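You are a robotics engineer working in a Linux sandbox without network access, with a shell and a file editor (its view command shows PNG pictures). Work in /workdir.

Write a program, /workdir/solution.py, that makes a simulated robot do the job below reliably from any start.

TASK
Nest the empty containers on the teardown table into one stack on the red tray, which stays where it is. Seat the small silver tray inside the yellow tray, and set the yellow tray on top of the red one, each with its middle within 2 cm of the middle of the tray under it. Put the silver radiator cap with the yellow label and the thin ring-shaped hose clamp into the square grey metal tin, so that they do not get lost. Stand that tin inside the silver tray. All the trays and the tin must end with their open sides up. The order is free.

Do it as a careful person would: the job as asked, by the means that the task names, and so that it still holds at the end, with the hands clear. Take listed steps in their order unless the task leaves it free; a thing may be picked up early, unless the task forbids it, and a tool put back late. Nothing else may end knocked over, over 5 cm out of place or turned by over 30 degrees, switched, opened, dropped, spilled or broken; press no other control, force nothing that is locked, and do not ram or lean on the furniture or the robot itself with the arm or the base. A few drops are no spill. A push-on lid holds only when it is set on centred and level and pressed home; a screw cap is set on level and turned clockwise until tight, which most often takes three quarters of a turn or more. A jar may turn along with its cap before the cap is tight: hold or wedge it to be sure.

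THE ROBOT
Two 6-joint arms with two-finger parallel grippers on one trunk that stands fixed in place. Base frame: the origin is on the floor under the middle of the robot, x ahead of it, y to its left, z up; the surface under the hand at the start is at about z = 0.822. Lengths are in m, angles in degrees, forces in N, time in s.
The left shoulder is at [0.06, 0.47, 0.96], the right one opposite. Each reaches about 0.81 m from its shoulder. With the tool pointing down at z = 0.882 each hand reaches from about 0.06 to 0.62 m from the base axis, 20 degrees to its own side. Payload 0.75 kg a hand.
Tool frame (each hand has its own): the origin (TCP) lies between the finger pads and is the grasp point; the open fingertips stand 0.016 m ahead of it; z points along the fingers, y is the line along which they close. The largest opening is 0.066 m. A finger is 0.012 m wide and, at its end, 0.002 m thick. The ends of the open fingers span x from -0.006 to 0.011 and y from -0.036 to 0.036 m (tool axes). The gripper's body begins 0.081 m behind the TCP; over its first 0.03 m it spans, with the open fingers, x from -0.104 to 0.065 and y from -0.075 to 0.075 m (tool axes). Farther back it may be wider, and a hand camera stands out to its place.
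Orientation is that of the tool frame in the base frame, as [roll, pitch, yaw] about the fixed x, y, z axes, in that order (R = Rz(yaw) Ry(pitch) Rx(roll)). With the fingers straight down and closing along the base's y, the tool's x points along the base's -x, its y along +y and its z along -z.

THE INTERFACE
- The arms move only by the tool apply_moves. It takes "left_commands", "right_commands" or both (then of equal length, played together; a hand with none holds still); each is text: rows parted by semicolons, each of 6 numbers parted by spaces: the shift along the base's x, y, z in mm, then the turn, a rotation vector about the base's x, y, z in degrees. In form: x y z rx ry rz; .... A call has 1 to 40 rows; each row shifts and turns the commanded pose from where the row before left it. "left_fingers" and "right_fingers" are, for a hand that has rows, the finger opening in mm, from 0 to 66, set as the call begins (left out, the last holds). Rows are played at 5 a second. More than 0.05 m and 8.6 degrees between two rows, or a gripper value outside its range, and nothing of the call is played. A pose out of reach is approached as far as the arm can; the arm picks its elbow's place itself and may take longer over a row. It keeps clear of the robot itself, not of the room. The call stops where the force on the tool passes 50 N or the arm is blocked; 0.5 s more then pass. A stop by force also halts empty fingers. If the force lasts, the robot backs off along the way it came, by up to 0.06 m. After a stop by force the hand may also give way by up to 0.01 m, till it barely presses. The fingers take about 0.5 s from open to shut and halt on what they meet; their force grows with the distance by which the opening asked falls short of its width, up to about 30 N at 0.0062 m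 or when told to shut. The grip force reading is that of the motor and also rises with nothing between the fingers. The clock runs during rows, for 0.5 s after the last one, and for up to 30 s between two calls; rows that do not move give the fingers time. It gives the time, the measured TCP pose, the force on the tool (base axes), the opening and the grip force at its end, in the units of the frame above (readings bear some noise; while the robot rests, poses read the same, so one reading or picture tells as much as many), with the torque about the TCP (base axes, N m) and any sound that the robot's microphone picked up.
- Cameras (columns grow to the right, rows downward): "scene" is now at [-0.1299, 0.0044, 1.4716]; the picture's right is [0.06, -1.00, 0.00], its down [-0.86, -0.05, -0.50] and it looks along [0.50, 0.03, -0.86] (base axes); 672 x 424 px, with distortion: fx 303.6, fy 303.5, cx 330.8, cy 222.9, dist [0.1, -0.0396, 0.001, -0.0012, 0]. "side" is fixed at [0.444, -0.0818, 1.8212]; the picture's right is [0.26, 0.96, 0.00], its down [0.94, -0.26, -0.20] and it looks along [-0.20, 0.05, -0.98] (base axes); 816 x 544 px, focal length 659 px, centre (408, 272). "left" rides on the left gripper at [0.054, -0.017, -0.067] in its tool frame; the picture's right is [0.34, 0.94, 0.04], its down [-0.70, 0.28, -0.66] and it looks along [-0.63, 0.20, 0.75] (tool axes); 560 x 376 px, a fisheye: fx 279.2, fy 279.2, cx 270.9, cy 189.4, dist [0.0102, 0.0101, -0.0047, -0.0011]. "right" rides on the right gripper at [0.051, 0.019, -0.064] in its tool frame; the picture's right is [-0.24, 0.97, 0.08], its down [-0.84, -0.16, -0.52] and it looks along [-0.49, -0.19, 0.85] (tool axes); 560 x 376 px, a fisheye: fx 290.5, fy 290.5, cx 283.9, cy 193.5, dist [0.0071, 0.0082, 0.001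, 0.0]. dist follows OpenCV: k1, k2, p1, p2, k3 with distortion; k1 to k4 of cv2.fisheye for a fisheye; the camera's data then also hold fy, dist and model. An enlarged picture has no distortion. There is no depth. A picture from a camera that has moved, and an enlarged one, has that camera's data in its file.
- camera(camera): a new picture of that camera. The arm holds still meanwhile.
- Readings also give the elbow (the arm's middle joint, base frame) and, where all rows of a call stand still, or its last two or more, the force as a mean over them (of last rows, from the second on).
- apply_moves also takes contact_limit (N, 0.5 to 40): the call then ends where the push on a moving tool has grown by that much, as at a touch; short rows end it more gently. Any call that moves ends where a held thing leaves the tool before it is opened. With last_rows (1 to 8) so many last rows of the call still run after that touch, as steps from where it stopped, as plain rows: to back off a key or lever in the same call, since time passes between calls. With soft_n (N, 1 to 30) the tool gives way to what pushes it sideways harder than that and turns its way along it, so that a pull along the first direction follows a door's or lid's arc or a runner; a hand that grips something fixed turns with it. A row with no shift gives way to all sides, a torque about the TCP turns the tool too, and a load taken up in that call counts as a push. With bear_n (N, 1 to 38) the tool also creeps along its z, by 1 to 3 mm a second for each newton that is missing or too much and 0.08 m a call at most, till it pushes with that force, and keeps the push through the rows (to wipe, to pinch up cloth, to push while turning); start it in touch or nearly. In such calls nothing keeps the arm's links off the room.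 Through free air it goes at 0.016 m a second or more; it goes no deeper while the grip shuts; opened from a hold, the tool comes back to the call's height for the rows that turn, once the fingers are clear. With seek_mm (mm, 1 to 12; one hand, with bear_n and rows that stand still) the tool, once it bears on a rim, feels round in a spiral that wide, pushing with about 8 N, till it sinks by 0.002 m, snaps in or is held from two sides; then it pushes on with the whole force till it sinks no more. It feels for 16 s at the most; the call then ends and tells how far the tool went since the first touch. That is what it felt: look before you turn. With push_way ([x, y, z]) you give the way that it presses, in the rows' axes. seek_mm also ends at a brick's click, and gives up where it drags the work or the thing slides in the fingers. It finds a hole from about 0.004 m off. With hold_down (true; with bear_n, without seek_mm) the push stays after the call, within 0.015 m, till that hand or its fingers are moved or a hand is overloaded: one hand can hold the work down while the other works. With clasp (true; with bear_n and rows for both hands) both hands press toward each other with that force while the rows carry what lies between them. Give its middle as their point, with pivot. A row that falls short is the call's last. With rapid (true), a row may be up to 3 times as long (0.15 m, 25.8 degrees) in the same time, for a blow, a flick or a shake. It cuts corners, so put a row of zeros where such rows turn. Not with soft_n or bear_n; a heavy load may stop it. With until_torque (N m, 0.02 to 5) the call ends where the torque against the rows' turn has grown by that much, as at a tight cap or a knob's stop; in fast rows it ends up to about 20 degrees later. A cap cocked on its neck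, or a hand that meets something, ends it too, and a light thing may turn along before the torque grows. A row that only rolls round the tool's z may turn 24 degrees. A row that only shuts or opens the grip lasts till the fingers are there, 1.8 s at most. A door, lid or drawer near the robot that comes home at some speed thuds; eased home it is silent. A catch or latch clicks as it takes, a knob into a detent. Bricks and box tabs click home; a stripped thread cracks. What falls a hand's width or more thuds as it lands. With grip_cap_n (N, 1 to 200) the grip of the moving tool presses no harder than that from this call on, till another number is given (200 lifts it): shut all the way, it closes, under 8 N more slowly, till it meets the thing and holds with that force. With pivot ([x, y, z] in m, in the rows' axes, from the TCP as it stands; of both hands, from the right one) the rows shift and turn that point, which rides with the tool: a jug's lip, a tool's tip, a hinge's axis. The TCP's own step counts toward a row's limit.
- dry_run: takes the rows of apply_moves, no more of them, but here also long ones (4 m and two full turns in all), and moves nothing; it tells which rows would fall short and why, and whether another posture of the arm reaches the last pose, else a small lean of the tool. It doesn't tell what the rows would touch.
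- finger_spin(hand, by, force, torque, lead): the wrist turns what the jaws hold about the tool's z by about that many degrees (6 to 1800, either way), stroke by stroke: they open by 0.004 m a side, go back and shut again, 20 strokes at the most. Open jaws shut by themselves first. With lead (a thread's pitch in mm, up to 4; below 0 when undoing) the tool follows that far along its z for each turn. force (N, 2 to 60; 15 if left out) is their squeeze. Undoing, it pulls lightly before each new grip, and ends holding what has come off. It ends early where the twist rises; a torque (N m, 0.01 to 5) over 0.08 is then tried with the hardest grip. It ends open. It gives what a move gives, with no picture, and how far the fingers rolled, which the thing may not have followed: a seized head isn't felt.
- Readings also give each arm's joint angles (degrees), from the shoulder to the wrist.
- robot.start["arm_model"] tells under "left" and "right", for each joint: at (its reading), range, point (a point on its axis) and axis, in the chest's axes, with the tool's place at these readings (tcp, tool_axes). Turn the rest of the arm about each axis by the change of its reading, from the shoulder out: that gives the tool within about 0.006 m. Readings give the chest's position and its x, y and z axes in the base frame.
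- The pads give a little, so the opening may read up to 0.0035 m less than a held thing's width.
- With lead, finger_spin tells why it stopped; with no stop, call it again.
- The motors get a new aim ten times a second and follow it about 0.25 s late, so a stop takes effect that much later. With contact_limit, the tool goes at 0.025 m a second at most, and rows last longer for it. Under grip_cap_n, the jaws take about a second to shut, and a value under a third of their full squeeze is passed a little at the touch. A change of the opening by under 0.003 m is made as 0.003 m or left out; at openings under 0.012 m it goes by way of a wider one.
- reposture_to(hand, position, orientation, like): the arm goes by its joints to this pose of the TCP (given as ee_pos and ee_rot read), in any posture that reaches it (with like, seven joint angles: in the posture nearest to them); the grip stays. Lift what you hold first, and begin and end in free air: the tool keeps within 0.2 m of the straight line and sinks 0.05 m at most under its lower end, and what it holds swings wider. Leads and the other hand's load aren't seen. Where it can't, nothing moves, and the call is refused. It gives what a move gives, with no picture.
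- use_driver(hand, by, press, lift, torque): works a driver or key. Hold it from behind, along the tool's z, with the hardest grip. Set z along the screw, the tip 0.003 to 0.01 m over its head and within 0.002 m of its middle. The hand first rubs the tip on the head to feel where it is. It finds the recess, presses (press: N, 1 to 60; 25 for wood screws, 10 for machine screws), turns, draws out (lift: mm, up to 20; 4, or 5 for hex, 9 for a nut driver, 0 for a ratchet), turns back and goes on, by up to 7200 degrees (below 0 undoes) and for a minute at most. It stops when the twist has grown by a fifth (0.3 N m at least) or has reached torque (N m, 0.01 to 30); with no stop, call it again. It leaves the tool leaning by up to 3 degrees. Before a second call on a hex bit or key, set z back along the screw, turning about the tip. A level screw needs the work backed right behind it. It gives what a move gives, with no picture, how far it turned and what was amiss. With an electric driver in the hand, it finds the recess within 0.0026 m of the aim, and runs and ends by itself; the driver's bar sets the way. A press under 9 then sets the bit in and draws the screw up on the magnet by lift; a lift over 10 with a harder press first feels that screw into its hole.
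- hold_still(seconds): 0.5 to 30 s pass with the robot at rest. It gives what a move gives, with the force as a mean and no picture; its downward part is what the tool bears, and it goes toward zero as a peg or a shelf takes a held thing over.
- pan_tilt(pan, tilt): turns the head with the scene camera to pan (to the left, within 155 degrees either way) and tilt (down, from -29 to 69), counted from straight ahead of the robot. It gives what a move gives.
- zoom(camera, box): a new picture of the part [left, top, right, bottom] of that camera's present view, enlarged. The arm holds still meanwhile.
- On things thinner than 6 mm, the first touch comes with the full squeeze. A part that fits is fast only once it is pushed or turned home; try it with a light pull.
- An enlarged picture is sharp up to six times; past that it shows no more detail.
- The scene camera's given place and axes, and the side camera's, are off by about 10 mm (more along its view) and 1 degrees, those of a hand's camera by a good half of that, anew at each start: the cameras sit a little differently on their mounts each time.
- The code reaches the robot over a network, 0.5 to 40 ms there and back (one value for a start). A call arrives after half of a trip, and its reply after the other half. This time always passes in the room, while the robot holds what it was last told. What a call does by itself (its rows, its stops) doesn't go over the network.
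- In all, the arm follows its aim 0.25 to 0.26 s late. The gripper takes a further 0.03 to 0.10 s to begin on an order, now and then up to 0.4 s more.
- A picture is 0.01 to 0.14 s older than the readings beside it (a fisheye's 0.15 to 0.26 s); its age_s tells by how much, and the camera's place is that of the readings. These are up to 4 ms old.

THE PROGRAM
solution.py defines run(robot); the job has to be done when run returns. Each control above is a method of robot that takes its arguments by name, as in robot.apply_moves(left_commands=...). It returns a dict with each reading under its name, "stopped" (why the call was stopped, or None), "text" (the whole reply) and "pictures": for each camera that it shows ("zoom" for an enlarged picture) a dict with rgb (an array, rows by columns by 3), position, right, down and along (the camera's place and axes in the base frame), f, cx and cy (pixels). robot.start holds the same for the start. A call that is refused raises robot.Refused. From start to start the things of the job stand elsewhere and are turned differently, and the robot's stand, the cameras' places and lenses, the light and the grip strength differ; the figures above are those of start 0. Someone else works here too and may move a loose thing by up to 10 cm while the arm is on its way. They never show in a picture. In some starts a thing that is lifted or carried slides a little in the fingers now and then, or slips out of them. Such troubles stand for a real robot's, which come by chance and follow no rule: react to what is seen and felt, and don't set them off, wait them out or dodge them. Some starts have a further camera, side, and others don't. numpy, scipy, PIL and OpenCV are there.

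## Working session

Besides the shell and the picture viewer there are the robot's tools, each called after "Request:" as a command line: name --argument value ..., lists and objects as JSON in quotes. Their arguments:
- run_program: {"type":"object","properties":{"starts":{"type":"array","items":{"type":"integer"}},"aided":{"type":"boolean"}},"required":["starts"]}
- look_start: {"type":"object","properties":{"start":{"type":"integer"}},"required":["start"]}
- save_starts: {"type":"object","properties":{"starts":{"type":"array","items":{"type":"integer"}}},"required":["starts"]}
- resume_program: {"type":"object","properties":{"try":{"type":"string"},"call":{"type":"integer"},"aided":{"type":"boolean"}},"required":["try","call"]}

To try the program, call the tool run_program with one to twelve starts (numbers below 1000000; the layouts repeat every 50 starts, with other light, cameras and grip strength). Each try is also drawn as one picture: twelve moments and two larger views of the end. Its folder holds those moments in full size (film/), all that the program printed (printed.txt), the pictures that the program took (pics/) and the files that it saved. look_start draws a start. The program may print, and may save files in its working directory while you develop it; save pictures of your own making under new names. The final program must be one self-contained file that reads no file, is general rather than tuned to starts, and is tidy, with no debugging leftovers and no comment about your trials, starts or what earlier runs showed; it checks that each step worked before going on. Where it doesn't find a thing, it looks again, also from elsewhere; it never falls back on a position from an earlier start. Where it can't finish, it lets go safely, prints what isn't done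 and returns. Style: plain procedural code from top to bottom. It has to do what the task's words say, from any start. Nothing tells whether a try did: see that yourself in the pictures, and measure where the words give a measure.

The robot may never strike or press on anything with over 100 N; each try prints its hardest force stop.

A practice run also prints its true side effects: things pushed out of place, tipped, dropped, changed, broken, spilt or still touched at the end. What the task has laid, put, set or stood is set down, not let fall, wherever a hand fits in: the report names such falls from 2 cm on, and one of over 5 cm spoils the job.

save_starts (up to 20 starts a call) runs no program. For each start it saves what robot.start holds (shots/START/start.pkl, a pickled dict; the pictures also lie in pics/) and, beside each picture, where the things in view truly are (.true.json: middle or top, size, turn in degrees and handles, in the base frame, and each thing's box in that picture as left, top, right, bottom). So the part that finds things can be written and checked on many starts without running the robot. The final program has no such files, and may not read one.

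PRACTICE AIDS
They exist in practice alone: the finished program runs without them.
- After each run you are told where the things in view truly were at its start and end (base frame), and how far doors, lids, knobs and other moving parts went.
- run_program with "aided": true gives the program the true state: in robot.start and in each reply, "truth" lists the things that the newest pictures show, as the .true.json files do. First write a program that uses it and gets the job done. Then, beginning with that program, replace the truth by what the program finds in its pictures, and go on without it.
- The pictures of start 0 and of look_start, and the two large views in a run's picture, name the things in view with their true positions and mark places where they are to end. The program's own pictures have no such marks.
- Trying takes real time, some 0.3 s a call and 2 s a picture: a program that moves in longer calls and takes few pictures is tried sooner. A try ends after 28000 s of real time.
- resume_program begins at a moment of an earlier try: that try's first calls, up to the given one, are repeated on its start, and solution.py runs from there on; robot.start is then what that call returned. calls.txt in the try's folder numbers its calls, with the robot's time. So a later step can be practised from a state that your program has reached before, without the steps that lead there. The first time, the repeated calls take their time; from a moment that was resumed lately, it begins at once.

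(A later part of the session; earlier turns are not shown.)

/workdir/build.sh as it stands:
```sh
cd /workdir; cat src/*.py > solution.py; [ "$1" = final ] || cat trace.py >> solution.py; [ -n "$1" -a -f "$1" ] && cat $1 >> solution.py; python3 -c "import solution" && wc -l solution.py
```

```bash
cd /workdir && cat src/f_plan.py src/g_act.py
```

```text
# ---------------------------------------------------------------------------------------------
# Planning. A grip is the tool's pose in the thing's frame, and a goal is a pose for the thing.
# Both come as a stack of poses with a cost for each; the plan of least cost is taken.
# ---------------------------------------------------------------------------------------------

RELAY_COST, HIGHEST_COST = 2.5, 30
CLEARANCE = 0.032


def grip_width(name):
    """In millimetres: a part is gripped across its body, a container by a wall."""
    return (SHAPES[name].size[1] if name in PARTS else WALL) / MM


def taking_opening(name):
    return grip_width(name) + 14


def leaving_opening(name):
    return grip_width(name) + (4 if name in PARTS else 13)


def as_choices(pairs):
    poses, costs = zip(*pairs)
    return SimpleNamespace(poses=np.array(poses), costs=np.array(costs, float), crowding={})


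def grips_for(name):
    """The fingers come from above, and may lean along the faces that they press on."""
    shape = SHAPES[name]
    if name in PARTS:
        skews = (0,) if is_tipped(shape) else (0, -12, 12, -25, 25, -40, 40) if name == "cap" else (0, -22, 22, -45, 45)
        holds = [(0, 0, side + skew, (skew / 35) ** 2) for side, skew in product((0, 180), skews)]
    else:
        x, y = (shape.size[:2] - WALL) / 2
        holds = [(side * x, 0, heading, 0) for side, heading in product((1, -1), (90, 270))]
        holds += [(0, side * y, heading, 0) for side, heading in product((1, -1), (0, 180))]
    return as_choices([(level(x, y, shape.tips, heading * DEG) @ frame(turn=(0, (180 - lean) * DEG, 0)) @ frame(-FINGERTIP),
                        cost + (abs(lean) / 28) ** 3) for (x, y, heading, cost), lean in product(holds, range(-49, 50, 7))])


def goals_for(job, name, base):
    """Where the thing may end, with the thing under it at the pose base."""
    if name in PARTS:
        return as_choices([(base @ level(0, 0, 0.045, yaw * DEG), 0) for yaw in np.arange(0, 360, 22.5)])
    if name == "tin":
        return as_choices([(base @ level(0, 0, WALL, yaw * DEG), 0) for yaw in range(0, 360, 90)])
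    if name == "silver tray":
        return as_choices([(base @ level(0, shift * MM, WALL, yaw * DEG), (shift / 9) ** 2)
                           for yaw, shift in product((0, 180), (0, -7, 7))])
    # Trays of one size are set a little askew, so that all four walls bear the upper one.
    goals = as_choices([(base @ level(0, 0, SHAPES["red tray"].size[2], yaw * DEG), 4 * abs(np.sin(yaw * DEG)))
                        for yaw in range(0, 360, 10) if yaw % 180])
    for later in ("silver tray", "tin"):
        grips = grips_for(later)
        tools = raised(goals.poses, SHAPES[name].size[2] + 0.025)[:, None] @ grips.poses
        goals.costs += np.min([reach_cost(hand, tools) + grips.costs for hand in job.hands], (0, 2)).clip(0, 20)
    return goals


def reach_cost(hand, poses):
    values = strain(hand, poses)
    return np.where(values < 1, values ** 2, np.inf)


def distance_to(pose, blocks, points):
    """How far each point is from the nearest block; inside one, it is below zero."""
    local = placed(inv(pose), points)[:, None]
    gaps = np.maximum(blocks[:, 0] - local, local - blocks[:, 1])
    return (norm(np.maximum(gaps, 0), axis=-1) + np.minimum(gaps.max(-1), 0)).min(1)


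def crowding_cost(job, poses, points, radii=0.0):
    """The cost of having balls at these points, among the things at these poses and the clutter."""
    room = min((distance_to(*body_of(name, pose)[:2], points) - radii).min() for name, pose in poses.items())
    heights = points[:, 2] - radii - job.table
    if min(room, heights.min() + 3 * MM) < 0:
        return np.inf
    return 2 * max(1 - room / (7 * MM), 0) ** 2 + min(0.5 * (heights < map_values(job.clutter, points) - 5 * MM).sum(), 4)


def hand_crowding(job, poses, tool, opening):
    balls = hand_balls(opening)
    return crowding_cost(job, poses, placed(tool, balls[:, :3]), balls[:, 3])


def carried(poses, height):
    return level(poses[..., 0, 3], poses[..., 1, 3], height, yaw_of(poses))


def carry_heights(job, name, start, goal):
    """Heights of the thing's foot along its way: it rises no sooner than it must to clear what comes."""
    way = straight(start, goal)[:, :3, 3]
    radius = norm(SHAPES[name].size[:2]) / 2 + norm(way[1] - way[0]) + 0.02
    tops = np.full(len(way), start[2, 3] + 0.02 * np.sin(tilt_of(start)))
    for other, pose in job.poses.items():
        shape, way[:, 2] = SHAPES[other], pose[2, 3]
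        near = (other != name) & (distance_to(pose, outer_block(shape), way) < radius)
        tops = np.maximum(tops, near * placed(pose, shape.edges[:, 0])[:, 2].max())
    return np.maximum.accumulate(tops) + CLEARANCE


def carry_way(start, goal, heights):
    return carried(straight(carried(start, 0), carried(goal, 0)), heights)


def plan_move(job, name, start, goals, hands, grips, limit):
    """The cheapest hand, grip and goal that take the thing from the start, if they cost under the limit."""
    heights = carry_heights(job, name, start, goals.poses[0])
    ends = [start, carried(start, heights[0]), goals.poses[:, None], carried(goals.poses, heights[-1])[:, None]]
    turning = 0.3 * (1 - np.cos(yaw_of(goals.poses) - yaw_of(start)))
    costs = np.array([sum(reach_cost(hand, end @ grips.poses) for end in ends) for hand in hands])
    costs += grips.costs + (goals.costs + turning)[:, None]
    others = {other: pose for other, pose in job.poses.items() if other != name}
    best = None
    for h, g, k in zip(*np.unravel_index(np.argsort(costs, axis=None), costs.shape)):
        hand, goal, grip, cost = hands[h], goals.poses[g], grips.poses[k], costs[h, g, k]
        if cost >= limit:
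            break
        key = (goal @ grip).tobytes()
        if key not in goals.crowding:
            goals.crowding[key] = (hand_crowding(job, others, goal @ grip, leaving_opening(name))
                                   + crowding_cost(job, others, placed(raised(goal, 0.01), SHAPES[name].edges[:, 0])))
        cost += goals.crowding[key]
        if cost < limit:
            cost += reach_cost(hand, carry_way(start, goal, heights) @ grip).max()
        if cost < limit:
            best = SimpleNamespace(name=name, hand=hand, grip=grip, goal=goal, heights=heights, base=BASES[name], cost=cost)
            limit = cost
    return best


def free_spots(job, name):
    """Poses on the bare table at which the thing has room all round."""
    random, (x, y) = np.random.default_rng(0), SHAPES[name].size[:2] / 2 + 0.015
    outline = grid(np.linspace(-x, x, 16), np.linspace(-y, y, 12))
    spots = level(*random.uniform((0.28, -0.45, job.table, -np.pi), (0.56, 0.4, job.table, np.pi), (3000, 4)).T)
    points = placed(spots, outline).reshape(-1, 3)
    free = map_values(job.clutter, points) == 0
    for other, pose in job.poses.items():
        if other != name:
            free &= distance_to(pose, outer_block(SHAPES[other]), points) > 0.01
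    return spots[free.reshape(len(spots), -1).all(1)][:400]


def plan_transfer(job, name, start, hands, grips):
    """A move onto the thing's base or, where that is hard, to a spot from which it is easier; else None."""
    goals = goals_for(job, name, job.poses[BASES[name]])
    goals.costs -= goals.costs.min()
    best = plan_move(job, name, start, goals, hands, grips, HIGHEST_COST)
    new_grips = grips_for(name)
    for spot in free_spots(job, name):
        limit = (best.cost if best else HIGHEST_COST) - RELAY_COST
        first = limit > 0 and plan_move(job, name, start, as_choices([(spot, 0)]), hands, grips, limit)
        second = first and plan_move(job, name, spot, goals, job.hands, new_grips, limit - first.cost)
        if second:
            best = SimpleNamespace(**{**vars(first), "cost": first.cost + second.cost + RELAY_COST, "base": None})
    return best


# ---------------------------------------------------------------------------------------------
# Steering a hand by the cameras
# ---------------------------------------------------------------------------------------------

def make_hand(start, name):
    """A hand, with its camera's seat measured from how the fingers show in it."""
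    shoulder = np.add(start["arm_model"][name]["point"][1], start["chest position"])
    hand = SimpleNamespace(name=name, shoulder=shoulder, ways=np.zeros(6), error=np.zeros(6), error_heading=0.0,
                           doubt=spread(14, 14, 2.5, 3), load=None, grip=None)
    view = make_view(start["pictures"][name])
    view.pose = inv(read_pose(start, hand)) @ view.pose
    fit = track(view, finger_shape(read_opening(start, hand)), np.eye(4), spread(6, 6, 1, 1))
    hand.camera = inv(fit.pose) @ view.pose if fit.match > FOUND else view.pose
    return hand


def sight(job, hand, view, name, least_match):
    """Corrects the hand by a standing thing in its own view, or by its load in the scene camera's."""
    tool, held = tool_pose(job, hand), name == hand.load
    pose = load_pose(job, hand) if held else job.poses[name]
    if not held:
        view.pose = tool @ hand.camera
    there = lever(tool, pose)
    doubt = there @ hand.doubt @ there.T + fit_bias(view, SHAPES[name], pose) + spread(1, 1, 0.4, 0.4)
    fit = track(view, SHAPES[name], pose, doubt, screens(job, name))
    if fit.match > least_match:
        gain, reading = hand.doubt @ there.T @ inv(doubt), read_pose(job.readings, hand)
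        tool = nudged(tool, gain @ step_between(pose, fit.pose) * (1 if held else -1))
        hand.error, hand.error_heading = step_between(reading, tool), heading_of(hand, reading[:3, 3])
        hand.doubt = hand.doubt - gain @ (doubt - inv(inv(doubt) + fit.information)) @ gain.T
    return fit


def sight_containers(job, hand, view, besides=None):
    """Corrects the hand by the containers that stand well in its view; of a coloured one a little will do."""
    for name, pose in job.poses.items():
        view.pose, shape = tool_pose(job, hand) @ hand.camera, SHAPES[name]
        shown = len(visible_edges(view, shape, pose, screens(job, name)))
        if name not in (besides, *PARTS) and shown > (45 if shape.metal else 6):
            sight(job, hand, view, name, SURE)
    view.pose = tool_pose(job, hand) @ hand.camera


def look(job, hand, besides=None):
    view = make_view(job.robot.camera(camera=hand.name)["pictures"][hand.name])
    sight_containers(job, hand, view, besides)
    return view


def measure_grip(job, hand, view):
    """Measures how the load sits in the fingers."""
    tool, pose = tool_pose(job, hand), load_pose(job, hand)
    there = lever(tool, pose)
    fit = best_of([track(view, SHAPES[hand.load], pose, there @ doubt @ there.T, screens(job, hand.load))
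                   for doubt in (spread(1.5, 1.5, 1.5, 1.5), spread(3, 4, 5, 5))])
    if fit.match > LIKELY:
        hand.grip = inv(fit.pose) @ tool


def is_holding(job, hand):
    return bool(hand.load) and 0.3 < read_opening(job.readings, hand) / grip_width(hand.load) < 2


def check_load(job, hand):
    if not is_holding(job, hand):
        raise Trouble(f"the {hand.load} is not between the fingers")


def look_at_load(job, hand, base=None):
    """Measures the grip and the hand anew, and makes sure that the base has stayed in its place."""
    check_load(job, hand)
    view = look(job, hand, base)
    measure_grip(job, hand, view)
    fits = []
    if hand.load not in PARTS:
        scene = zoom_on(job, load_pose(job, hand)[:3, 3], 0.85 * CLOSE)
        fit = sight(job, hand, scene, hand.load, FOUND)
        if fit.shape and fit.match <= FOUND:
            hand.doubt = hand.doubt + spread(8, 8, 2, 2)
            sight(job, hand, scene, hand.load, FOUND)
        if base:
            fits.append(track(scene, SHAPES[base], job.poses[base], spread(1, 1, 0.3, 0.5), screens(job, base)))
    if base:
        fits.append(sight(job, hand, view, base, LIKELY if hand.load in PARTS else FOUND))
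    if any(fit.shape for fit in fits) and best_of(fits).match <= LIKELY:
        raise Trouble(f"the {base} is not where it was")


# ---------------------------------------------------------------------------------------------
# Moving a thing
# ---------------------------------------------------------------------------------------------

def take(job, plan):
    """Comes down on the thing in stages, with a look at each, and grips it."""
    hand, name, wanted = plan.hand, plan.name, job.poses[plan.name] @ plan.grip
    way_in, depth = job.poses[name][:3, 2], SHAPES[name].size[2] - SHAPES[name].tips
    stages = [frame((depth + 0.008) * way_in + height * UP) @ wanted for height in (0.032, 0)]
    tolerance = (3 if name in PARTS else 4.5) * MM
    move(job, hand, [overhead(job, stages[0])], taking_opening(name))
    for stage in (*stages, wanted, wanted, wanted):
        fit = sight(job, hand, look(job, hand, name), name, LIKELY)
        if fit.match <= LIKELY and (fit.shape or stage is not wanted):
            raise Trouble(f"the {name} is not where it was")
        if miss_of(tool_pose(job, hand), wanted) < tolerance:
            break
        move_straight(job, hand, stage)
        if stage is wanted and miss_of(tool_pose(job, hand), wanted) > 2.5 * tolerance:
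            raise Trouble(f"the fingers do not get round the {name}")
    hand.load, hand.grip = name, inv(job.poses.pop(name)) @ tool_pose(job, hand)
    play(job, hand, [], 0)
    check_load(job, hand)


def lift(job, hand, height):
    check_load(job, hand)
    move_straight(job, hand, raised(tool_pose(job, hand), height - load_pose(job, hand)[2, 3]))
    check_load(job, hand)
    measure_grip(job, hand, look(job, hand))


def carry(job, hand, goal, heights):
    move(job, hand, carry_way(load_pose(job, hand), goal, heights) @ hand.grip, pace=0.7)


def touch_down(job, hand, aim):
    """Lowers the load from the height that it was last sent to till it stays behind, then eases off."""
    heights = [np.inf, load_pose(job, hand)[2, 3]]
    while heights[-1] - aim < (5 if heights[-2] - heights[-1] < 2 * MM else 15) * MM and aim > job.table - 0.03:
        play(job, hand, [[0, 0, -2 * MM, 0, 0, 0]] * 2)
        aim -= 4 * MM
        heights.append(load_pose(job, hand)[2, 3])
    play(job, hand, [[0, 0, (heights[-1] - aim) / 3, 0, 0, 0]] * 3)


def deepest_goal(job, hand, goal):
    """The pose near the goal at which the fingers bring their part deepest into the tin."""
    tin, balls = job.poses["tin"], hand_balls(leaving_opening(hand.load))
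    points = np.r_[placed(hand.grip, balls[balls[:, 2] > -0.035, :3]), SHAPES[hand.load].edges[:, 0]]
    shifts = np.arange(-8, 9, 1.6) * MM
    trials = nudged(goal, [[x, y, 0, 0, 0, yaw * DEG] for x, y, yaw in product(shifts, shifts, (-8, 0, 8))])
    floor = tin[2, 3] + WALL + sum(SHAPES[name].size[2] for name in job.in_tin)
    goal = raised(goal, 0.005)
    for height in np.arange(goal[2, 3], floor, -2 * MM):
        trials[:, 2, 3] = height
        room = distance_to(tin, SHAPES["tin"].blocks[1:], placed(trials, points).reshape(-1, 3)).reshape(len(trials), -1).min(1)
        if room.max() < 0.5 * MM:
            break
        goal = trials[room.argmax()].copy()
    return goal


def bring(job, plan):
    """Carries the load over its goal, lines it up just above the rim and lowers it."""
    hand, goal, name = plan.hand, plan.goal, plan.name
    rim = job.poses[plan.base][2, 3] + SHAPES[plan.base].size[2] if plan.base else goal[2, 3]
    carry(job, hand, goal, plan.heights)
    look_at_load(job, hand, plan.base)
    for _ in range(3):
        move_straight(job, hand, carried(goal, rim + 0.012) @ hand.grip)
        look_at_load(job, hand, plan.base)
        if miss_of(load_pose(job, hand), carried(goal, rim + 0.012)) < 4 * MM:
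            break
    if plan.base == "tin":
        goal = deepest_goal(job, hand, goal)
    move(job, hand, straight(carried(goal, rim + 0.004), goal) @ hand.grip, pace=0.25)
    if plan.base != "tin":
        touch_down(job, hand, goal[2, 3])
    look_at_load(job, hand, plan.base)
    pose = load_pose(job, hand)
    aside, above = norm((pose - goal)[:2, 3]), (pose - goal)[2, 3]
    if plan.base == "tin":
        in_place = aside < 0.015 and pose[2, 3] < rim - 0.012
    else:
        in_place = aside < 0.01 and above < 0.014 and (name in PARTS or tilt_of(pose) < 6 * DEG)
    if not in_place:
        raise Trouble(f"the {name} does not go down to its place")


def deliver(job, plan, start):
    """Brings the load to its goal; after a trouble it lifts it again, finds the base anew and plans anew."""
    hand, name, base = plan.hand, plan.name, BASES[plan.name]
    lift(job, hand, plan.heights[0])
    for _ in range(3):
        try:
            bring(job, plan)
            return plan
        except Trouble as trouble:
            print(trouble)
        height = plan.heights[-1]
        lift(job, hand, height)
        if not locate(job, base):
            break
        plan = plan_transfer(job, name, carried(load_pose(job, hand), height - CLEARANCE), [hand], as_choices([(hand.grip, 0)]))
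        if not plan:
            break
    carry(job, hand, start, height)
    raise Trouble(f"the {name} is put back")


def let_go(job, hand):
    """Opens the fingers a little and draws the hand straight up."""
    if hand.load:
        opening = max(leaving_opening(hand.load), read_opening(job.readings, hand) + 4)
        job.poses[hand.load], hand.load = load_pose(job, hand), None
        play(job, hand, [], opening)
    for _ in range(3):
        tool = tool_pose(job, hand)
        if miss_of(tool, overhead(job, tool)) > 0.015:
            with suppress(Trouble):
                move_straight(job, hand, overhead(job, tool))


def rest(job, hand):
    move(job, hand, [REST_POSES[hand.name]])


def lies_in_tin(job, hand, name):
    view, floor = look(job, hand), job.poses["tin"][:3, 3] + WALL * UP
    fits = [fit for shape, rise in product(WAYS[name], (0, 0.02))
            for fit in search(view, shape, floor + rise * UP, 0.025, screens(job, name))]
    return best_of(fits).match > LIKELY


def transfer(job, plan):
    """Moves a thing onto its base, or a stage toward it. Whatever happens, the hand ends empty and at rest."""
    hand, name, start = plan.hand, plan.name, job.poses[plan.name]
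    try:
        take(job, plan)
        plan = deliver(job, plan, start)
        let_go(job, hand)
        if plan.base == "tin":
            job.in_tin[name] = lies_in_tin(job, hand, name)
            del job.poses[name]
        job.setbacks = 0
    except Trouble as trouble:
        print(trouble)
        job.setbacks += 1
        job.failed_grips[name].append(plan.grip)
        if name == "tin":
            job.in_tin = dict.fromkeys(job.in_tin, False)
        if is_holding(job, hand):
            with suppress(Trouble):
                move_straight(job, hand, raised(tool_pose(job, hand), -8 * MM))
                touch_down(job, hand, load_pose(job, hand)[2, 3])
        let_go(job, hand)
    rest(job, hand)
```

```bash
cd /workdir && cat src/h_run.py; cat trace.py; cat ed.py; cat inj_parts.py; cat tr.sh
```

```text
# ---------------------------------------------------------------------------------------------
# The job. job.in_tin holds the parts that were let go in the tin, and whether that was checked.
# ---------------------------------------------------------------------------------------------

def search_from_hands(job, name):
    """Tells whether a hand's camera finds the thing from above, nearest to its last place first."""
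    spots = [np.array([0.42, y, job.table]) for y in (-0.1, 0.1, -0.3, 0.3, -0.5)]
    if name in job.poses:
        spots.insert(0, np.r_[job.poses.pop(name)[:2, 3], job.table])
    for spot in spots:
        hand = job.hands[int(spot[1] < 0)]
        move(job, hand, [level(*(spot + 0.19 * UP), heading_of(hand, spot)) @ DOWNWARD], WIDEST_OPENING)
        view = look(job, hand)
        fit = best_of([fit for shape in WAYS[name] for fit in search(view, shape, spot, 0.15, screens(job, name))])
        if fit.match > FOUND:
            note_place(job, name, view, fit)
        rest(job, hand)
        if name in job.poses:
            return


def look_around(job):
    """Finds all things anew, from the top of the stack down. A part in doubt must not lie outside the tin."""
    for name in reversed(SHAPES):
        if name not in job.in_tin:
            if name not in job.lost and not locate(job, name):
                search_from_hands(job, name)
        elif not job.in_tin[name]:
            job.in_tin[name] = True
            if locate(job, name):
                del job.in_tin[name]
    for name in PARTS:
        if name in job.poses and "tin" in job.poses:
            middle = placed(job.poses[name], SHAPES[name].size[None] * UP / 2)
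            if distance_to(job.poses["tin"], outer_block(SHAPES["tin"]), middle)[0] < 0:
                job.in_tin[name] = True
                del job.poses[name]
    job.lost = [name for name in SHAPES if name not in (*job.poses, *job.in_tin)]


def is_done(job, name):
    if name in PARTS or name in job.lost or BASES[name] in job.lost:
        return name in job.in_tin
    seat = inv(job.poses[BASES[name]]) @ job.poses[name]
    height = SHAPES["red tray"].size[2] if name == "yellow tray" else WALL
    return (norm(seat[:2, 3]) < (0.03 if name == "tin" else 0.017) and abs(seat[2, 3] - height) < 8 * MM
            and tilt_of(seat) < 4 * DEG)


def next_plan(job):
    """A plan for the first thing that is still to be moved and can be, shunning grips that have failed."""
    pending = [name for name in BASES if not is_done(job, name)]
    for name in pending:
        base = BASES[name]
        if name in job.lost or base in job.lost or len(job.failed_grips[name]) > 5:
            continue
        if tilt_of(job.poses[base]) > 10 * DEG or (base in pending and name not in PARTS):
            continue
        grips = grips_for(name)
        grips.costs += [hand_crowding(job, job.poses, tool, taking_opening(name)) for tool in job.poses[name] @ grips.poses]
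        for failed in job.failed_grips[name]:
            grips.costs += np.exp(-np.square((grips.poses - failed) * [1, 1, 1, 20]).sum((1, 2)))
        plan = plan_transfer(job, name, job.poses[name], job.hands, grips)
        if plan:
            return plan
    return None


def get_ready(job):
    """Clears the view, surveys the table and takes the hands' first errors from their pictures of the start."""
    for hand in job.hands:
        rest(job, hand)
    aim_head(job, 0, 50)
    survey(job)
    resting, job.readings = job.readings, job.robot.start
    for hand in job.hands:
        sight_containers(job, hand, make_view(job.readings["pictures"][hand.name]))
    job.readings = resting
    if len(job.poses) < len(SHAPES):
        look_around(job)


def run(robot):
    job = SimpleNamespace(robot=robot, readings=dict(robot.start), table=TABLE_GUESS, levelling=np.eye(4), first_views=[],
                          poses={}, in_tin={}, lost=[], setbacks=0, failed_grips={name: [] for name in BASES},
                          hands=[make_hand(robot.start, name) for name in ("left", "right")])
    try:
        get_ready(job)
        for _ in range(20):
            plan = next_plan(job)
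            if not plan:
                break
            transfer(job, plan)
            look_around(job)
    except (Trouble, robot.Refused) as trouble:
        print(trouble)
    job.lost = [name for name in SHAPES if name not in (*job.poses, *job.in_tin)]
    undone = [f"the {name} is not in its place at the {BASES[name]}" for name in BASES if not is_done(job, name)]
    print("Not done: " + "; ".join(undone) if undone else "Done.")

# ===== practice tracing (not part of the final program) =====
import pickle as _pk, time as _tm, traceback as _tb
np.set_printoptions(precision=1,suppress=True,linewidth=220,floatmode='fixed')
_U=np.r_[[1/MM]*3,[1/DEG]*3]; _D=SimpleNamespace(rec=[],views={},fits=[],T={},n=0,tag='',job=None,last=None)
_NM={'parts tray':'red tray','sorting tray':'yellow tray','bolt tray':'silver tray','screw tin':'tin','radiator cap':'cap','hose clamp':'clamp'}
_print=print; _out=[]
def print(*a):
    t=' '.join(map(str,a)); _out.append(t)
    if not t.startswith((' ','PLAN')): _print(t)
class _Rec:
    def __init__(s,r): s.r=r; s.start=r.start; s.Refused=r.Refused
    def __getattr__(s,k):
        def f(**a):
            _D.n+=1
            try: o=getattr(s.r,k)(**a)
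            except s.Refused as e: _D.rec.append((k,a,str(e))); print('    REFUSED',k,e); raise
            _D.rec.append((k,a,{**o,'pictures':{c:{**p,'rgb':None} for c,p in o.get('pictures',{}).items()}}))
            for t in o.get('truth',[]) or []:
                if t['name'] in _NM: _D.T[_NM[t['name']]]=t
            if k=='apply_moves':
                x=o['text'].split('head pan')[-1].split('\n',1)[1:]
                if x and x[0].strip() or o['stopped']: print('    TEXT',_D.n,o['stopped'],x)
            return o
        return f
def _wrap(name,after=None,before=None):
    g=globals(); f=g[name]
    def w(*a,**k):
        c=before(*a,**k) if before else None
        r=f(*a,**k)
        if after: after(r,c,*a,**k)
        return r
    g[name]=w
def _mv(r,c,p): r.n=_D.n
_wrap('make_view',_mv)
def _tr(r,c,view,shape,expected,doubt,bodies=(),kind='track'):
    nm=next((n for n in SHAPES if any(s is shape for s in WAYS[n])),'other'); ee=visible_edges(view,shape,r.pose,bodies); ne=len(ee)
    _D.last='m%.2f n%d'%(r.match,ne); _D.fits.append(dict(kind=kind,n=view.n,cam=view.pose.copy(),name=nm,pose=r.pose,expected=expected,match=r.match,doubt=doubt,info=r.information,px=drawn_edges(view,ee,r.pose)[:2] if ne else None,bodies=[(p,np.float32(b),m) for p,b,m in bodies]))
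_wrap('track',_tr)
_tp=lambda job,hand,*a,**k: tool_pose(job,hand)
_wrap('sight',lambda r,c,job,hand,view,name,lm: print('    #%d %s'%(view.n,'scene' if name==hand.load else 'sight'),name[:6].ljust(6),_D.last,'ok' if r.match>lm else 'NO',step_between(c,tool_pose(job,hand))*_U,'err',hand.error*_U),_tp)
_wrap('measure_grip',lambda r,c,job,hand,view: print('    #%d grip       '%view.n,_D.last,step_between(c,load_pose(job,hand))*_U,'open %.1f'%read_opening(job.readings,hand)),lambda job,hand,view: load_pose(job,hand))
_wrap('move',lambda r,c,job,hand,poses,*a,**k: print('   #%d move'%_D.n,hand.name,(poses[-1]-c)[:3,3]/MM,'miss',step_between(poses[-1],tool_pose(job,hand))*_U,'strain %.2f'%strain(hand,np.array(poses)).max()),_tp)
_wrap('touch_down',lambda r,c,job,hand,aim: print('   #%d touch'%_D.n,'from #%d'%c[0],'moved',step_between(c[1],tool_pose(job,hand))*_U,'above aim %.1f'%((load_pose(job,hand)[2,3]-aim)/MM)),lambda job,hand,aim:(_D.n,tool_pose(job,hand)))
def _pl(p,c,job,name,*a,**k):
    if not p: print('no plan for',name); return
    print('PLAN',name,p.hand.name,'->',p.base,'lean %.0f cost %.1f carry %.0f-%.0f'%(180-tilt_of(p.grip)/DEG,p.cost,*(p.heights[[0,-1]]-job.table)/MM),'grip',p.grip[:3,3]/MM,'goal',p.goal[:3,3]/MM,'yaw %.0f'%(yaw_of(p.goal)/DEG),'%.0fs'%(_tm.process_time()-c))
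_wrap('plan_transfer',_pl,lambda *a,**k:_tm.process_time())
def _way(name,sh): return next((i for i,s in enumerate(WAYS[name]) if s is sh),-1)
def _cf(r,c,job,name,shape,guess):
    v,f=r
    if f.shape: _tr(f,None,v,f.shape,guess,None,screens(job,name),'close')
    print('  #%d fit'%_D.n,name.ljust(11),'m%.2f w%d'%(f.match,_way(name,f.shape)),f.pose[:3,3]/MM,'yaw %.1f tilt %.1f'%(yaw_of(f.pose)/DEG,tilt_of(f.pose)/DEG),'from guess',step_between(guess,f.pose)*_U)
_wrap('close_fit',_cf)
_wrap('settled',lambda r,c,job,name,view,pose: print('    unsettled',name) if r is pose and SHAPES[name].metal else None)
def _bo(r,c,fits): _D.best=r
_wrap('best_of',_bo)
def _lk(r,c,job,hand,*a): _D.views[r.n]=dict(cam=r.pose.copy(),poses=dict(job.poses),table=job.table,tool=tool_pose(job,hand),opening=read_opening(job.readings,hand)); _D.view=r
_wrap('look',_lk)
def _zo(r,c,job,*a): _D.views[r.n]=dict(cam=r.pose.copy(),poses=dict(job.poses),table=job.table)
_wrap('zoom_on',_zo)
def _lt(r,c,job,hand,name):
    f=_D.best; print('    #%d in tin'%_D.n,name,'m%.2f w%d'%(f.match,_way(name,f.shape)),r)
    if f.shape: _tr(f,None,_D.view,f.shape,f.pose,None,screens(job,name),'close')
_wrap('lies_in_tin',_lt)
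def _ll(r,c,job,hand,base=None):
    if base:
        e=step_between(job.poses[base],load_pose(job,hand)); x=''
        if base in _D.T and hand.load in _D.T:
            a,b=_D.T[hand.load],_D.T[base]; x=('TRUE',(np.array(a['centre'])-b['centre']-UP*(a['size'][2]-b['size'][2])/2)/MM,'tilt',a['tilt'])
        print('    load',hand.load[:3],'over base',e[:3]/MM,'tilt %.1f'%(tilt_of(load_pose(job,hand))/DEG),*x)
_wrap('look_at_load',_ll)
_run=run
def run(robot):
    t=_tm.process_time()
    try: _run(_Rec(robot))
    except KeyboardInterrupt: pass
    except Exception: print('CRASH',_tb.format_exc())
    print('calls',_D.n,'pictures',sum(k in('camera','zoom') for k,_,_ in _D.rec),'cpu %.0f'%(_tm.process_time()-t))
    open('trace.txt','w').write('\n'.join(_out)+'\n')
    if type(robot).__name__!='Replay': _pk.dump(dict(start=robot.start,rec=_D.rec,fits=_D.fits,views=_D.views),open('log.pkl','wb'))
def sub(f,a,b,n=1):
    f='/workdir/src/'+f if '/' not in f else f
    s=open(f).read(); assert s.count(a)>=1,(f,a); open(f,'w').write(s.replace(a,b) if n==0 else s.replace(a,b,n))
def between(f,a,b,new):
    f='/workdir/src/'+f if '/' not in f else f
    s=open(f).read(); i=s.index(a); j=len(s) if b is None else s.index(b,i+1); open(f,'w').write(s[:i]+new+s[j:])

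# practice test of the recovery: lets parts go on the way
_bring=bring; _cnt={}; _rng=None
def bring(job,plan):
    global _rng
    if _rng is None: _rng=np.random.default_rng(int(abs(job.robot.start['left_ee_pos'][0])*1e4))
    k=_cnt[plan.name]=_cnt.get(plan.name,0)+1; hand=plan.hand
    if plan.name not in PARTS: raise KeyError('end of test')
    if k<=3:
        p=load_pose(job,hand); a=_rng.uniform(0,2*np.pi); t=_rng.uniform(20,45)*DEG
        q=nudged(p,np.r_[(plan.goal-p)[:2,3]*_rng.uniform(0,0.45),0,0,0,0])
        for _ in range(30):
            a=_rng.uniform(0,2*np.pi); r=nudged(q,[0,0,0.005,t*np.cos(a),t*np.sin(a),0])
            if strain(hand,r@hand.grip)<0.9: break
        move_straight(job,hand,r@hand.grip,0.7); play(job,hand,[],60); play(job,hand,[],0)
        raise Trouble('TEST DROP '+plan.name)
    return _bring(job,plan)
def _np(r,c,job,name,view,fit):
    t=_D.T.get(name)
    if name in PARTS and t: print('  noted',name,'w%d m%.2f'%(_way(name,fit.shape),fit.match),(placed(job.poses[name],SHAPES[name].size[None]*UP/2)[0]-job.poses['red tray'][:3,3]-np.array(t['centre'])+_D.T['red tray']['centre']-0.02*UP)/MM,'true',t['centre'],t['tilt'])
_wrap('note_place',_np)
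# usage: tr.sh run from_pattern lines
grep -A$3 -m1 "$2" runs/$1/trace.txt | sed 's/ err .*//; s/  */ /g' | cut -c1-150
```

```bash
cd /workdir && sh build.sh
```

```text
1384 solution.py
```

Request:
run_program --starts '[1,3,5,7,16,17,18,19]' --aided true

```text
start 1: the program ran to its end; ended at 415 s after 164 calls; force stops 0; side effects: none; picture: runs/011_start1/film.png
truly, at the start (base frame, m): bolt tray middle [0.351, 0.022, 0.826], turned -89.0 degrees; sorting tray middle [0.496, 0.112, 0.832], turned -86.0 degrees; parts tray middle [0.496, -0.112, 0.832], turned 91.0 degrees; radiator cap middle [0.322, -0.26, 0.825], turned -102.0 degrees; screw tin middle [0.532, -0.303, 0.847], turned 158.0 degrees; hose clamp middle [0.349, -0.103, 0.818], turned 24.0 degrees; fitted oil filter middle [0.673, -0.242, 0.903], turned -96.0 degrees
truly, at the end (base frame, m): bolt tray middle [0.495, -0.112, 0.87], turned -100.0 degrees; sorting tray middle [0.496, -0.112, 0.872], turned -99.0 degrees; parts tray middle [0.496, -0.112, 0.832], turned 91.0 degrees; radiator cap middle [0.493, -0.113, 0.877], turned -57.0 degrees; screw tin middle [0.492, -0.111, 0.895], turned 169.0 degrees; hose clamp middle [0.496, -0.11, 0.895], turned 29.0 degrees; camshaft middle [0.32, -0.808, 0.837], turned -92.0 degrees; wiring harness middle [0.369, -0.846, 0.85], turned -91.0 degrees; valve spring middle [0.58, 0.42, 0.838], turned -125.0 degrees; rocker arm middle [0.607, 0.496, 0.823], turned -117.0 degrees
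Done.
calls 164 pictures 83 cpu 113

start 3: the program ran to its end; ended at 628 s after 282 calls; force stops 0; side effects: none; picture: runs/011_start3/film.png
truly, at the start (base frame, m): bolt tray middle [0.344, 0.199, 0.835], turned -92.0 degrees; sorting tray middle [0.482, 0.217, 0.841], turned -92.0 degrees; parts tray middle [0.465, -0.1, 0.841], turned -119.0 degrees; radiator cap middle [0.336, -0.343, 0.833], turned -172.0 degrees; screw tin middle [0.473, -0.337, 0.856], turned -77.0 degrees; hose clamp middle [0.328, -0.077, 0.827], turned 168.0 degrees; fitted oil filter middle [0.627, -0.228, 0.911], turned -132.0 degrees
truly, at the end (base frame, m): bolt tray middle [0.467, -0.102, 0.879], turned -109.0 degrees; sorting tray middle [0.471, -0.102, 0.881], turned -111.0 degrees; parts tray middle [0.465, -0.1, 0.841], turned -119.0 degrees; radiator cap middle [0.466, -0.104, 0.885], turned 119.0 degrees; screw tin middle [0.465, -0.102, 0.904], turned -110.0 degrees; hose clamp middle [0.463, -0.091, 0.902], turned 117.0 degrees; camshaft middle [0.303, -0.76, 0.845], turned -91.0 degrees; wiring harness middle [0.353, -0.798, 0.858], turned -91.0 degrees; valve spring middle [0.575, 0.466, 0.847], turned -172.0 degrees; rocker arm middle [0.578, 0.547, 0.831], turned -116.0 degrees; timing cover middle [0.513, -0.773, 0.866], turned -111.0 degrees; wiring harness middle [0.604, -0.544, 0.848], turned -72.0 degrees; relay middle [0.631, 0.448, 0.839], turned 163.0 degrees; flange bolt middle [0.628, 0.582, 0.827], turned -176.0 degrees
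the cap is not where it was
Done.
calls 282 pictures 147 cpu 150

start 5: the program ran to its end; ended at 417 s after 173 calls; force stops 0; side effects: none; picture: runs/011_start5/film.png
truly, at the start (base frame, m): bolt tray middle [0.324, 0.153, 0.84], turned -85.0 degrees; sorting tray middle [0.44, 0.344, 0.846], turned -104.0 degrees; parts tray middle [0.475, -0.029, 0.846], turned -85.0 degrees; radiator cap middle [0.344, -0.226, 0.838], turned 128.0 degrees; screw tin middle [0.552, -0.196, 0.861], turned 111.0 degrees; hose clamp middle [0.344, -0.095, 0.832], turned 165.0 degrees
truly, at the end (base frame, m): bolt tray middle [0.474, -0.026, 0.884], turned -75.0 degrees; sorting tray middle [0.477, -0.028, 0.886], turned -75.0 degrees; parts tray middle [0.475, -0.029, 0.846], turned -85.0 degrees; radiator cap middle [0.474, -0.019, 0.89], turned 59.0 degrees; screw tin middle [0.472, -0.027, 0.909], turned 104.0 degrees; hose clamp middle [0.469, -0.018, 0.908], turned 147.0 degrees; camshaft middle [0.392, -0.723, 0.85], turned -85.0 degrees; wiring harness middle [0.445, -0.755, 0.863], turned -85.0 degrees; valve spring middle [0.564, 0.546, 0.852], turned -152.0 degrees; rocker arm middle [0.537, 0.604, 0.836], turned -110.0 degrees; relay middle [0.605, 0.495, 0.844], turned 159.0 degrees; flange bolt middle [0.596, 0.589, 0.832], turned -51.0 degrees; flange bolt middle [0.583, 0.644, 0.832], turned -171.0 degrees
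Done.
calls 173 pictures 87 cpu 105

start 7: the program ran to its end; ended at 590 s after 262 calls; force stops 0; side effects: clip tray was pushed out of place; picture: runs/011_start7/film.png
truly, at the start (base frame, m): bolt tray middle [0.375, 0.127, 0.839], turned -86.0 degrees; sorting tray middle [0.516, 0.235, 0.845], turned -88.0 degrees; parts tray middle [0.541, -0.054, 0.845], turned 106.0 degrees; radiator cap middle [0.423, -0.293, 0.838], turned -94.0 degrees; screw tin middle [0.54, -0.225, 0.86], turned -170.0 degrees; hose clamp middle [0.373, -0.105, 0.831], turned 88.0 degrees; fitted oil filter middle [0.721, -0.17, 0.916], turned -89.0 degrees
truly, at the end (base frame, m): bolt tray middle [0.558, -0.246, 0.883], turned -27.0 degrees; sorting tray middle [0.56, -0.245, 0.885], turned 154.0 degrees; parts tray middle [0.557, -0.245, 0.845], turned 95.0 degrees; radiator cap middle [0.559, -0.23, 0.894], turned 173.0 degrees; screw tin middle [0.55, -0.244, 0.908], turned 153.0 degrees; hose clamp middle [0.552, -0.268, 0.896], turned -58.0 degrees; camshaft middle [0.394, -0.735, 0.85], turned -88.0 degrees; wiring harness middle [0.446, -0.77, 0.863], turned -88.0 degrees; valve spring middle [0.577, 0.514, 0.851], turned -130.0 degrees; maxi fuse middle [0.58, 0.44, 0.83], turned -121.0 degrees; rocker arm middle [0.594, 0.585, 0.836], turned -113.0 degrees; relay middle [0.639, 0.496, 0.844], turned 163.0 degrees
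the red tray is not where it was
no plan for yellow tray
the yellow tray is put back
Done.
calls 262 pictures 122 cpu 133

start 16: the program ran to its end; ended at 653 s after 283 calls; force stops 0; side effects: none; picture: runs/011_start16/film.png
truly, at the start (base frame, m): bolt tray middle [0.327, 0.181, 0.833], turned -82.0 degrees; sorting tray middle [0.47, 0.243, 0.839], turned -90.0 degrees; parts tray middle [0.509, -0.079, 0.839], turned -89.0 degrees; radiator cap middle [0.366, -0.161, 0.832], turned 1.0 degrees; screw tin middle [0.422, -0.266, 0.854], turned 173.0 degrees; hose clamp middle [0.334, 0.011, 0.825], turned 115.0 degrees; fitted oil filter middle [0.684, -0.185, 0.909], turned -101.0 degrees
truly, at the end (base frame, m): bolt tray middle [0.525, -0.079, 0.877], turned 81.0 degrees; sorting tray middle [0.525, -0.076, 0.879], turned -99.0 degrees; parts tray middle [0.509, -0.079, 0.839], turned -89.0 degrees; radiator cap middle [0.506, -0.075, 0.884], turned 54.0 degrees; screw tin middle [0.519, -0.079, 0.902], turned 171.0 degrees; hose clamp middle [0.504, -0.066, 0.901], turned 94.0 degrees; camshaft middle [0.36, -0.769, 0.843], turned -87.0 degrees; valve spring middle [0.521, 0.44, 0.845], turned -139.0 degrees; wiring harness middle [0.413, -0.803, 0.857], turned -87.0 degrees; rocker arm middle [0.545, 0.547, 0.829], turned -100.0 degrees; flange bolt middle [0.606, 0.523, 0.825], turned -91.0 degrees; relay middle [0.615, 0.441, 0.837], turned 157.0 degrees; flange bolt middle [0.598, 0.591, 0.825], turned -173.0 degrees; valve lifter middle [0.568, 0.711, 0.832], turned 50.0 degrees; timing cover middle [0.571, -0.768, 0.864], turned -107.0 degrees; maxi fuse middle [0.617, 0.37, 0.823], turned -118.0 degrees
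stopped in row 11 (left hand): the held thing left the tool; the commanded pose is now the measured one
the tin does not go down to its place
Done.
calls 283 pictures 143 cpu 151

start 17: the program ran to its end; ended at 635 s after 269 calls; force stops 0; side effects: none; picture: runs/011_start17/film.png
truly, at the start (base frame, m): bolt tray middle [0.322, 0.087, 0.836], turned -81.0 degrees; sorting tray middle [0.451, 0.22, 0.842], turned -80.0 degrees; parts tray middle [0.484, -0.155, 0.842], turned -54.0 degrees; radiator cap middle [0.339, -0.314, 0.835], turned 38.0 degrees; screw tin middle [0.515, -0.353, 0.857], turned 17.0 degrees; hose clamp middle [0.323, -0.087, 0.828], turned 68.0 degrees; fitted oil filter middle [0.672, -0.143, 0.912], turned -72.0 degrees; oil filter housing middle [0.672, -0.143, 0.845], turned -72.0 degrees
truly, at the end (base frame, m): bolt tray middle [0.496, -0.16, 0.88], turned 174.0 degrees; sorting tray middle [0.491, -0.157, 0.882], turned -3.0 degrees; parts tray middle [0.484, -0.155, 0.842], turned -54.0 degrees; radiator cap middle [0.492, -0.16, 0.887], turned 37.0 degrees; screw tin middle [0.494, -0.161, 0.905], turned -6.0 degrees; hose clamp middle [0.495, -0.155, 0.904], turned 30.0 degrees; camshaft middle [0.353, -0.765, 0.846], turned -87.0 degrees; wiring harness middle [0.405, -0.799, 0.86], turned -87.0 degrees; valve spring middle [0.517, 0.452, 0.848], turned 144.0 degrees; rocker arm middle [0.54, 0.557, 0.832], turned -112.0 degrees; maxi fuse middle [0.53, 0.363, 0.826], turned -139.0 degrees; flange bolt middle [0.599, 0.539, 0.829], turned -53.0 degrees; flange bolt middle [0.587, 0.595, 0.829], turned -172.0 degrees; relay middle [0.604, 0.422, 0.84], turned 121.0 degrees; timing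 cover middle [0.557, -0.771, 0.867], turned -124.0 degrees; valve lifter middle [0.556, 0.715, 0.835], turned 51.0 degrees
the yellow tray does not go down to its place
no plan for yellow tray
the yellow tray is put back
Done.
calls 269 pictures 131 cpu 155

start 18: the program ran to its end; ended at 463 s after 185 calls; force stops 0; side effects: none; picture: runs/011_start18/film.png
truly, at the start (base frame, m): bolt tray middle [0.326, 0.179, 0.844], turned -90.0 degrees; sorting tray middle [0.468, 0.231, 0.85], turned -86.0 degrees; parts tray middle [0.442, -0.04, 0.85], turned -79.0 degrees; radiator cap middle [0.326, -0.198, 0.842], turned -81.0 degrees; screw tin middle [0.514, -0.242, 0.865], turned 8.0 degrees; hose clamp middle [0.312, 0.018, 0.836], turned -179.0 degrees; fitted oil filter middle [0.652, -0.168, 0.92], turned -82.0 degrees; oil filter housing middle [0.652, -0.168, 0.853], turned -82.0 degrees
truly, at the end (base frame, m): bolt tray middle [0.448, -0.036, 0.888], turned -71.0 degrees; sorting tray middle [0.444, -0.04, 0.89], turned -70.0 degrees; parts tray middle [0.442, -0.04, 0.85], turned -79.0 degrees; radiator cap middle [0.44, -0.037, 0.894], turned -26.0 degrees; screw tin middle [0.445, -0.039, 0.913], turned 19.0 degrees; hose clamp middle [0.449, -0.04, 0.911], turned 154.0 degrees; camshaft middle [0.342, -0.745, 0.854], turned -88.0 degrees; wiring harness middle [0.394, -0.78, 0.867], turned -88.0 degrees; valve spring middle [0.537, 0.45, 0.856], turned -153.0 degrees; rocker arm middle [0.547, 0.569, 0.84], turned -111.0 degrees; relay middle [0.594, 0.479, 0.848], turned 137.0 degrees; flange bolt middle [0.613, 0.554, 0.836], turned -54.0 degrees; wiring harness middle [0.591, -0.493, 0.857], turned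 -31.0 degrees; flange bolt middle [0.602, 0.61, 0.836], turned -174.0 degrees; timing cover middle [0.552, -0.748, 0.875], turned -108.0 degrees; valve lifter middle [0.574, 0.731, 0.843], turned 50.0 degrees
stopped in row 9 (right hand): the held thing left the tool; the commanded pose is now the measured one
Done.
calls 185 pictures 92 cpu 123

start 19: the program ran to its end; ended at 411 s after 165 calls; force stops 0; side effects: none; picture: runs/011_start19/film.png
truly, at the start (base frame, m): bolt tray middle [0.329, 0.085, 0.839], turned -92.0 degrees; sorting tray middle [0.468, 0.246, 0.845], turned -91.0 degrees; parts tray middle [0.499, -0.104, 0.845], turned 75.0 degrees; radiator cap middle [0.319, -0.376, 0.838], turned -144.0 degrees; screw tin middle [0.432, -0.327, 0.86], turned 28.0 degrees; hose clamp middle [0.326, -0.041, 0.831], turned 154.0 degrees; fitted oil filter middle [0.66, -0.255, 0.916], turned -123.0 degrees; oil filter housing middle [0.66, -0.255, 0.848], turned -123.0 degrees; piston tray middle [0.633, 0.184, 0.84], turned -92.0 degrees; coolant tank cap middle [0.709, -0.051, 0.947], turned -136.0 degrees
truly, at the end (base frame, m): bolt tray middle [0.495, -0.099, 0.883], turned -95.0 degrees; sorting tray middle [0.5, -0.102, 0.885], turned -95.0 degrees; parts tray middle [0.499, -0.104, 0.845], turned 75.0 degrees; radiator cap middle [0.493, -0.1, 0.89], turned -143.0 degrees; screw tin middle [0.494, -0.102, 0.908], turned -5.0 degrees; hose clamp middle [0.489, -0.099, 0.907], turned 127.0 degrees; camshaft middle [0.297, -0.792, 0.85], turned -92.0 degrees; wiring harness middle [0.346, -0.83, 0.863], turned -92.0 degrees; valve spring middle [0.549, 0.39, 0.851], turned 139.0 degrees; wiring harness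 middle [0.577, -0.579, 0.853], turned -79.0 degrees; rocker arm middle [0.588, 0.523, 0.836], turned -84.0 degrees; timing cover middle [0.507, -0.807, 0.871], turned -112.0 degrees
Done.
calls 165 pictures 83 cpu 110
```

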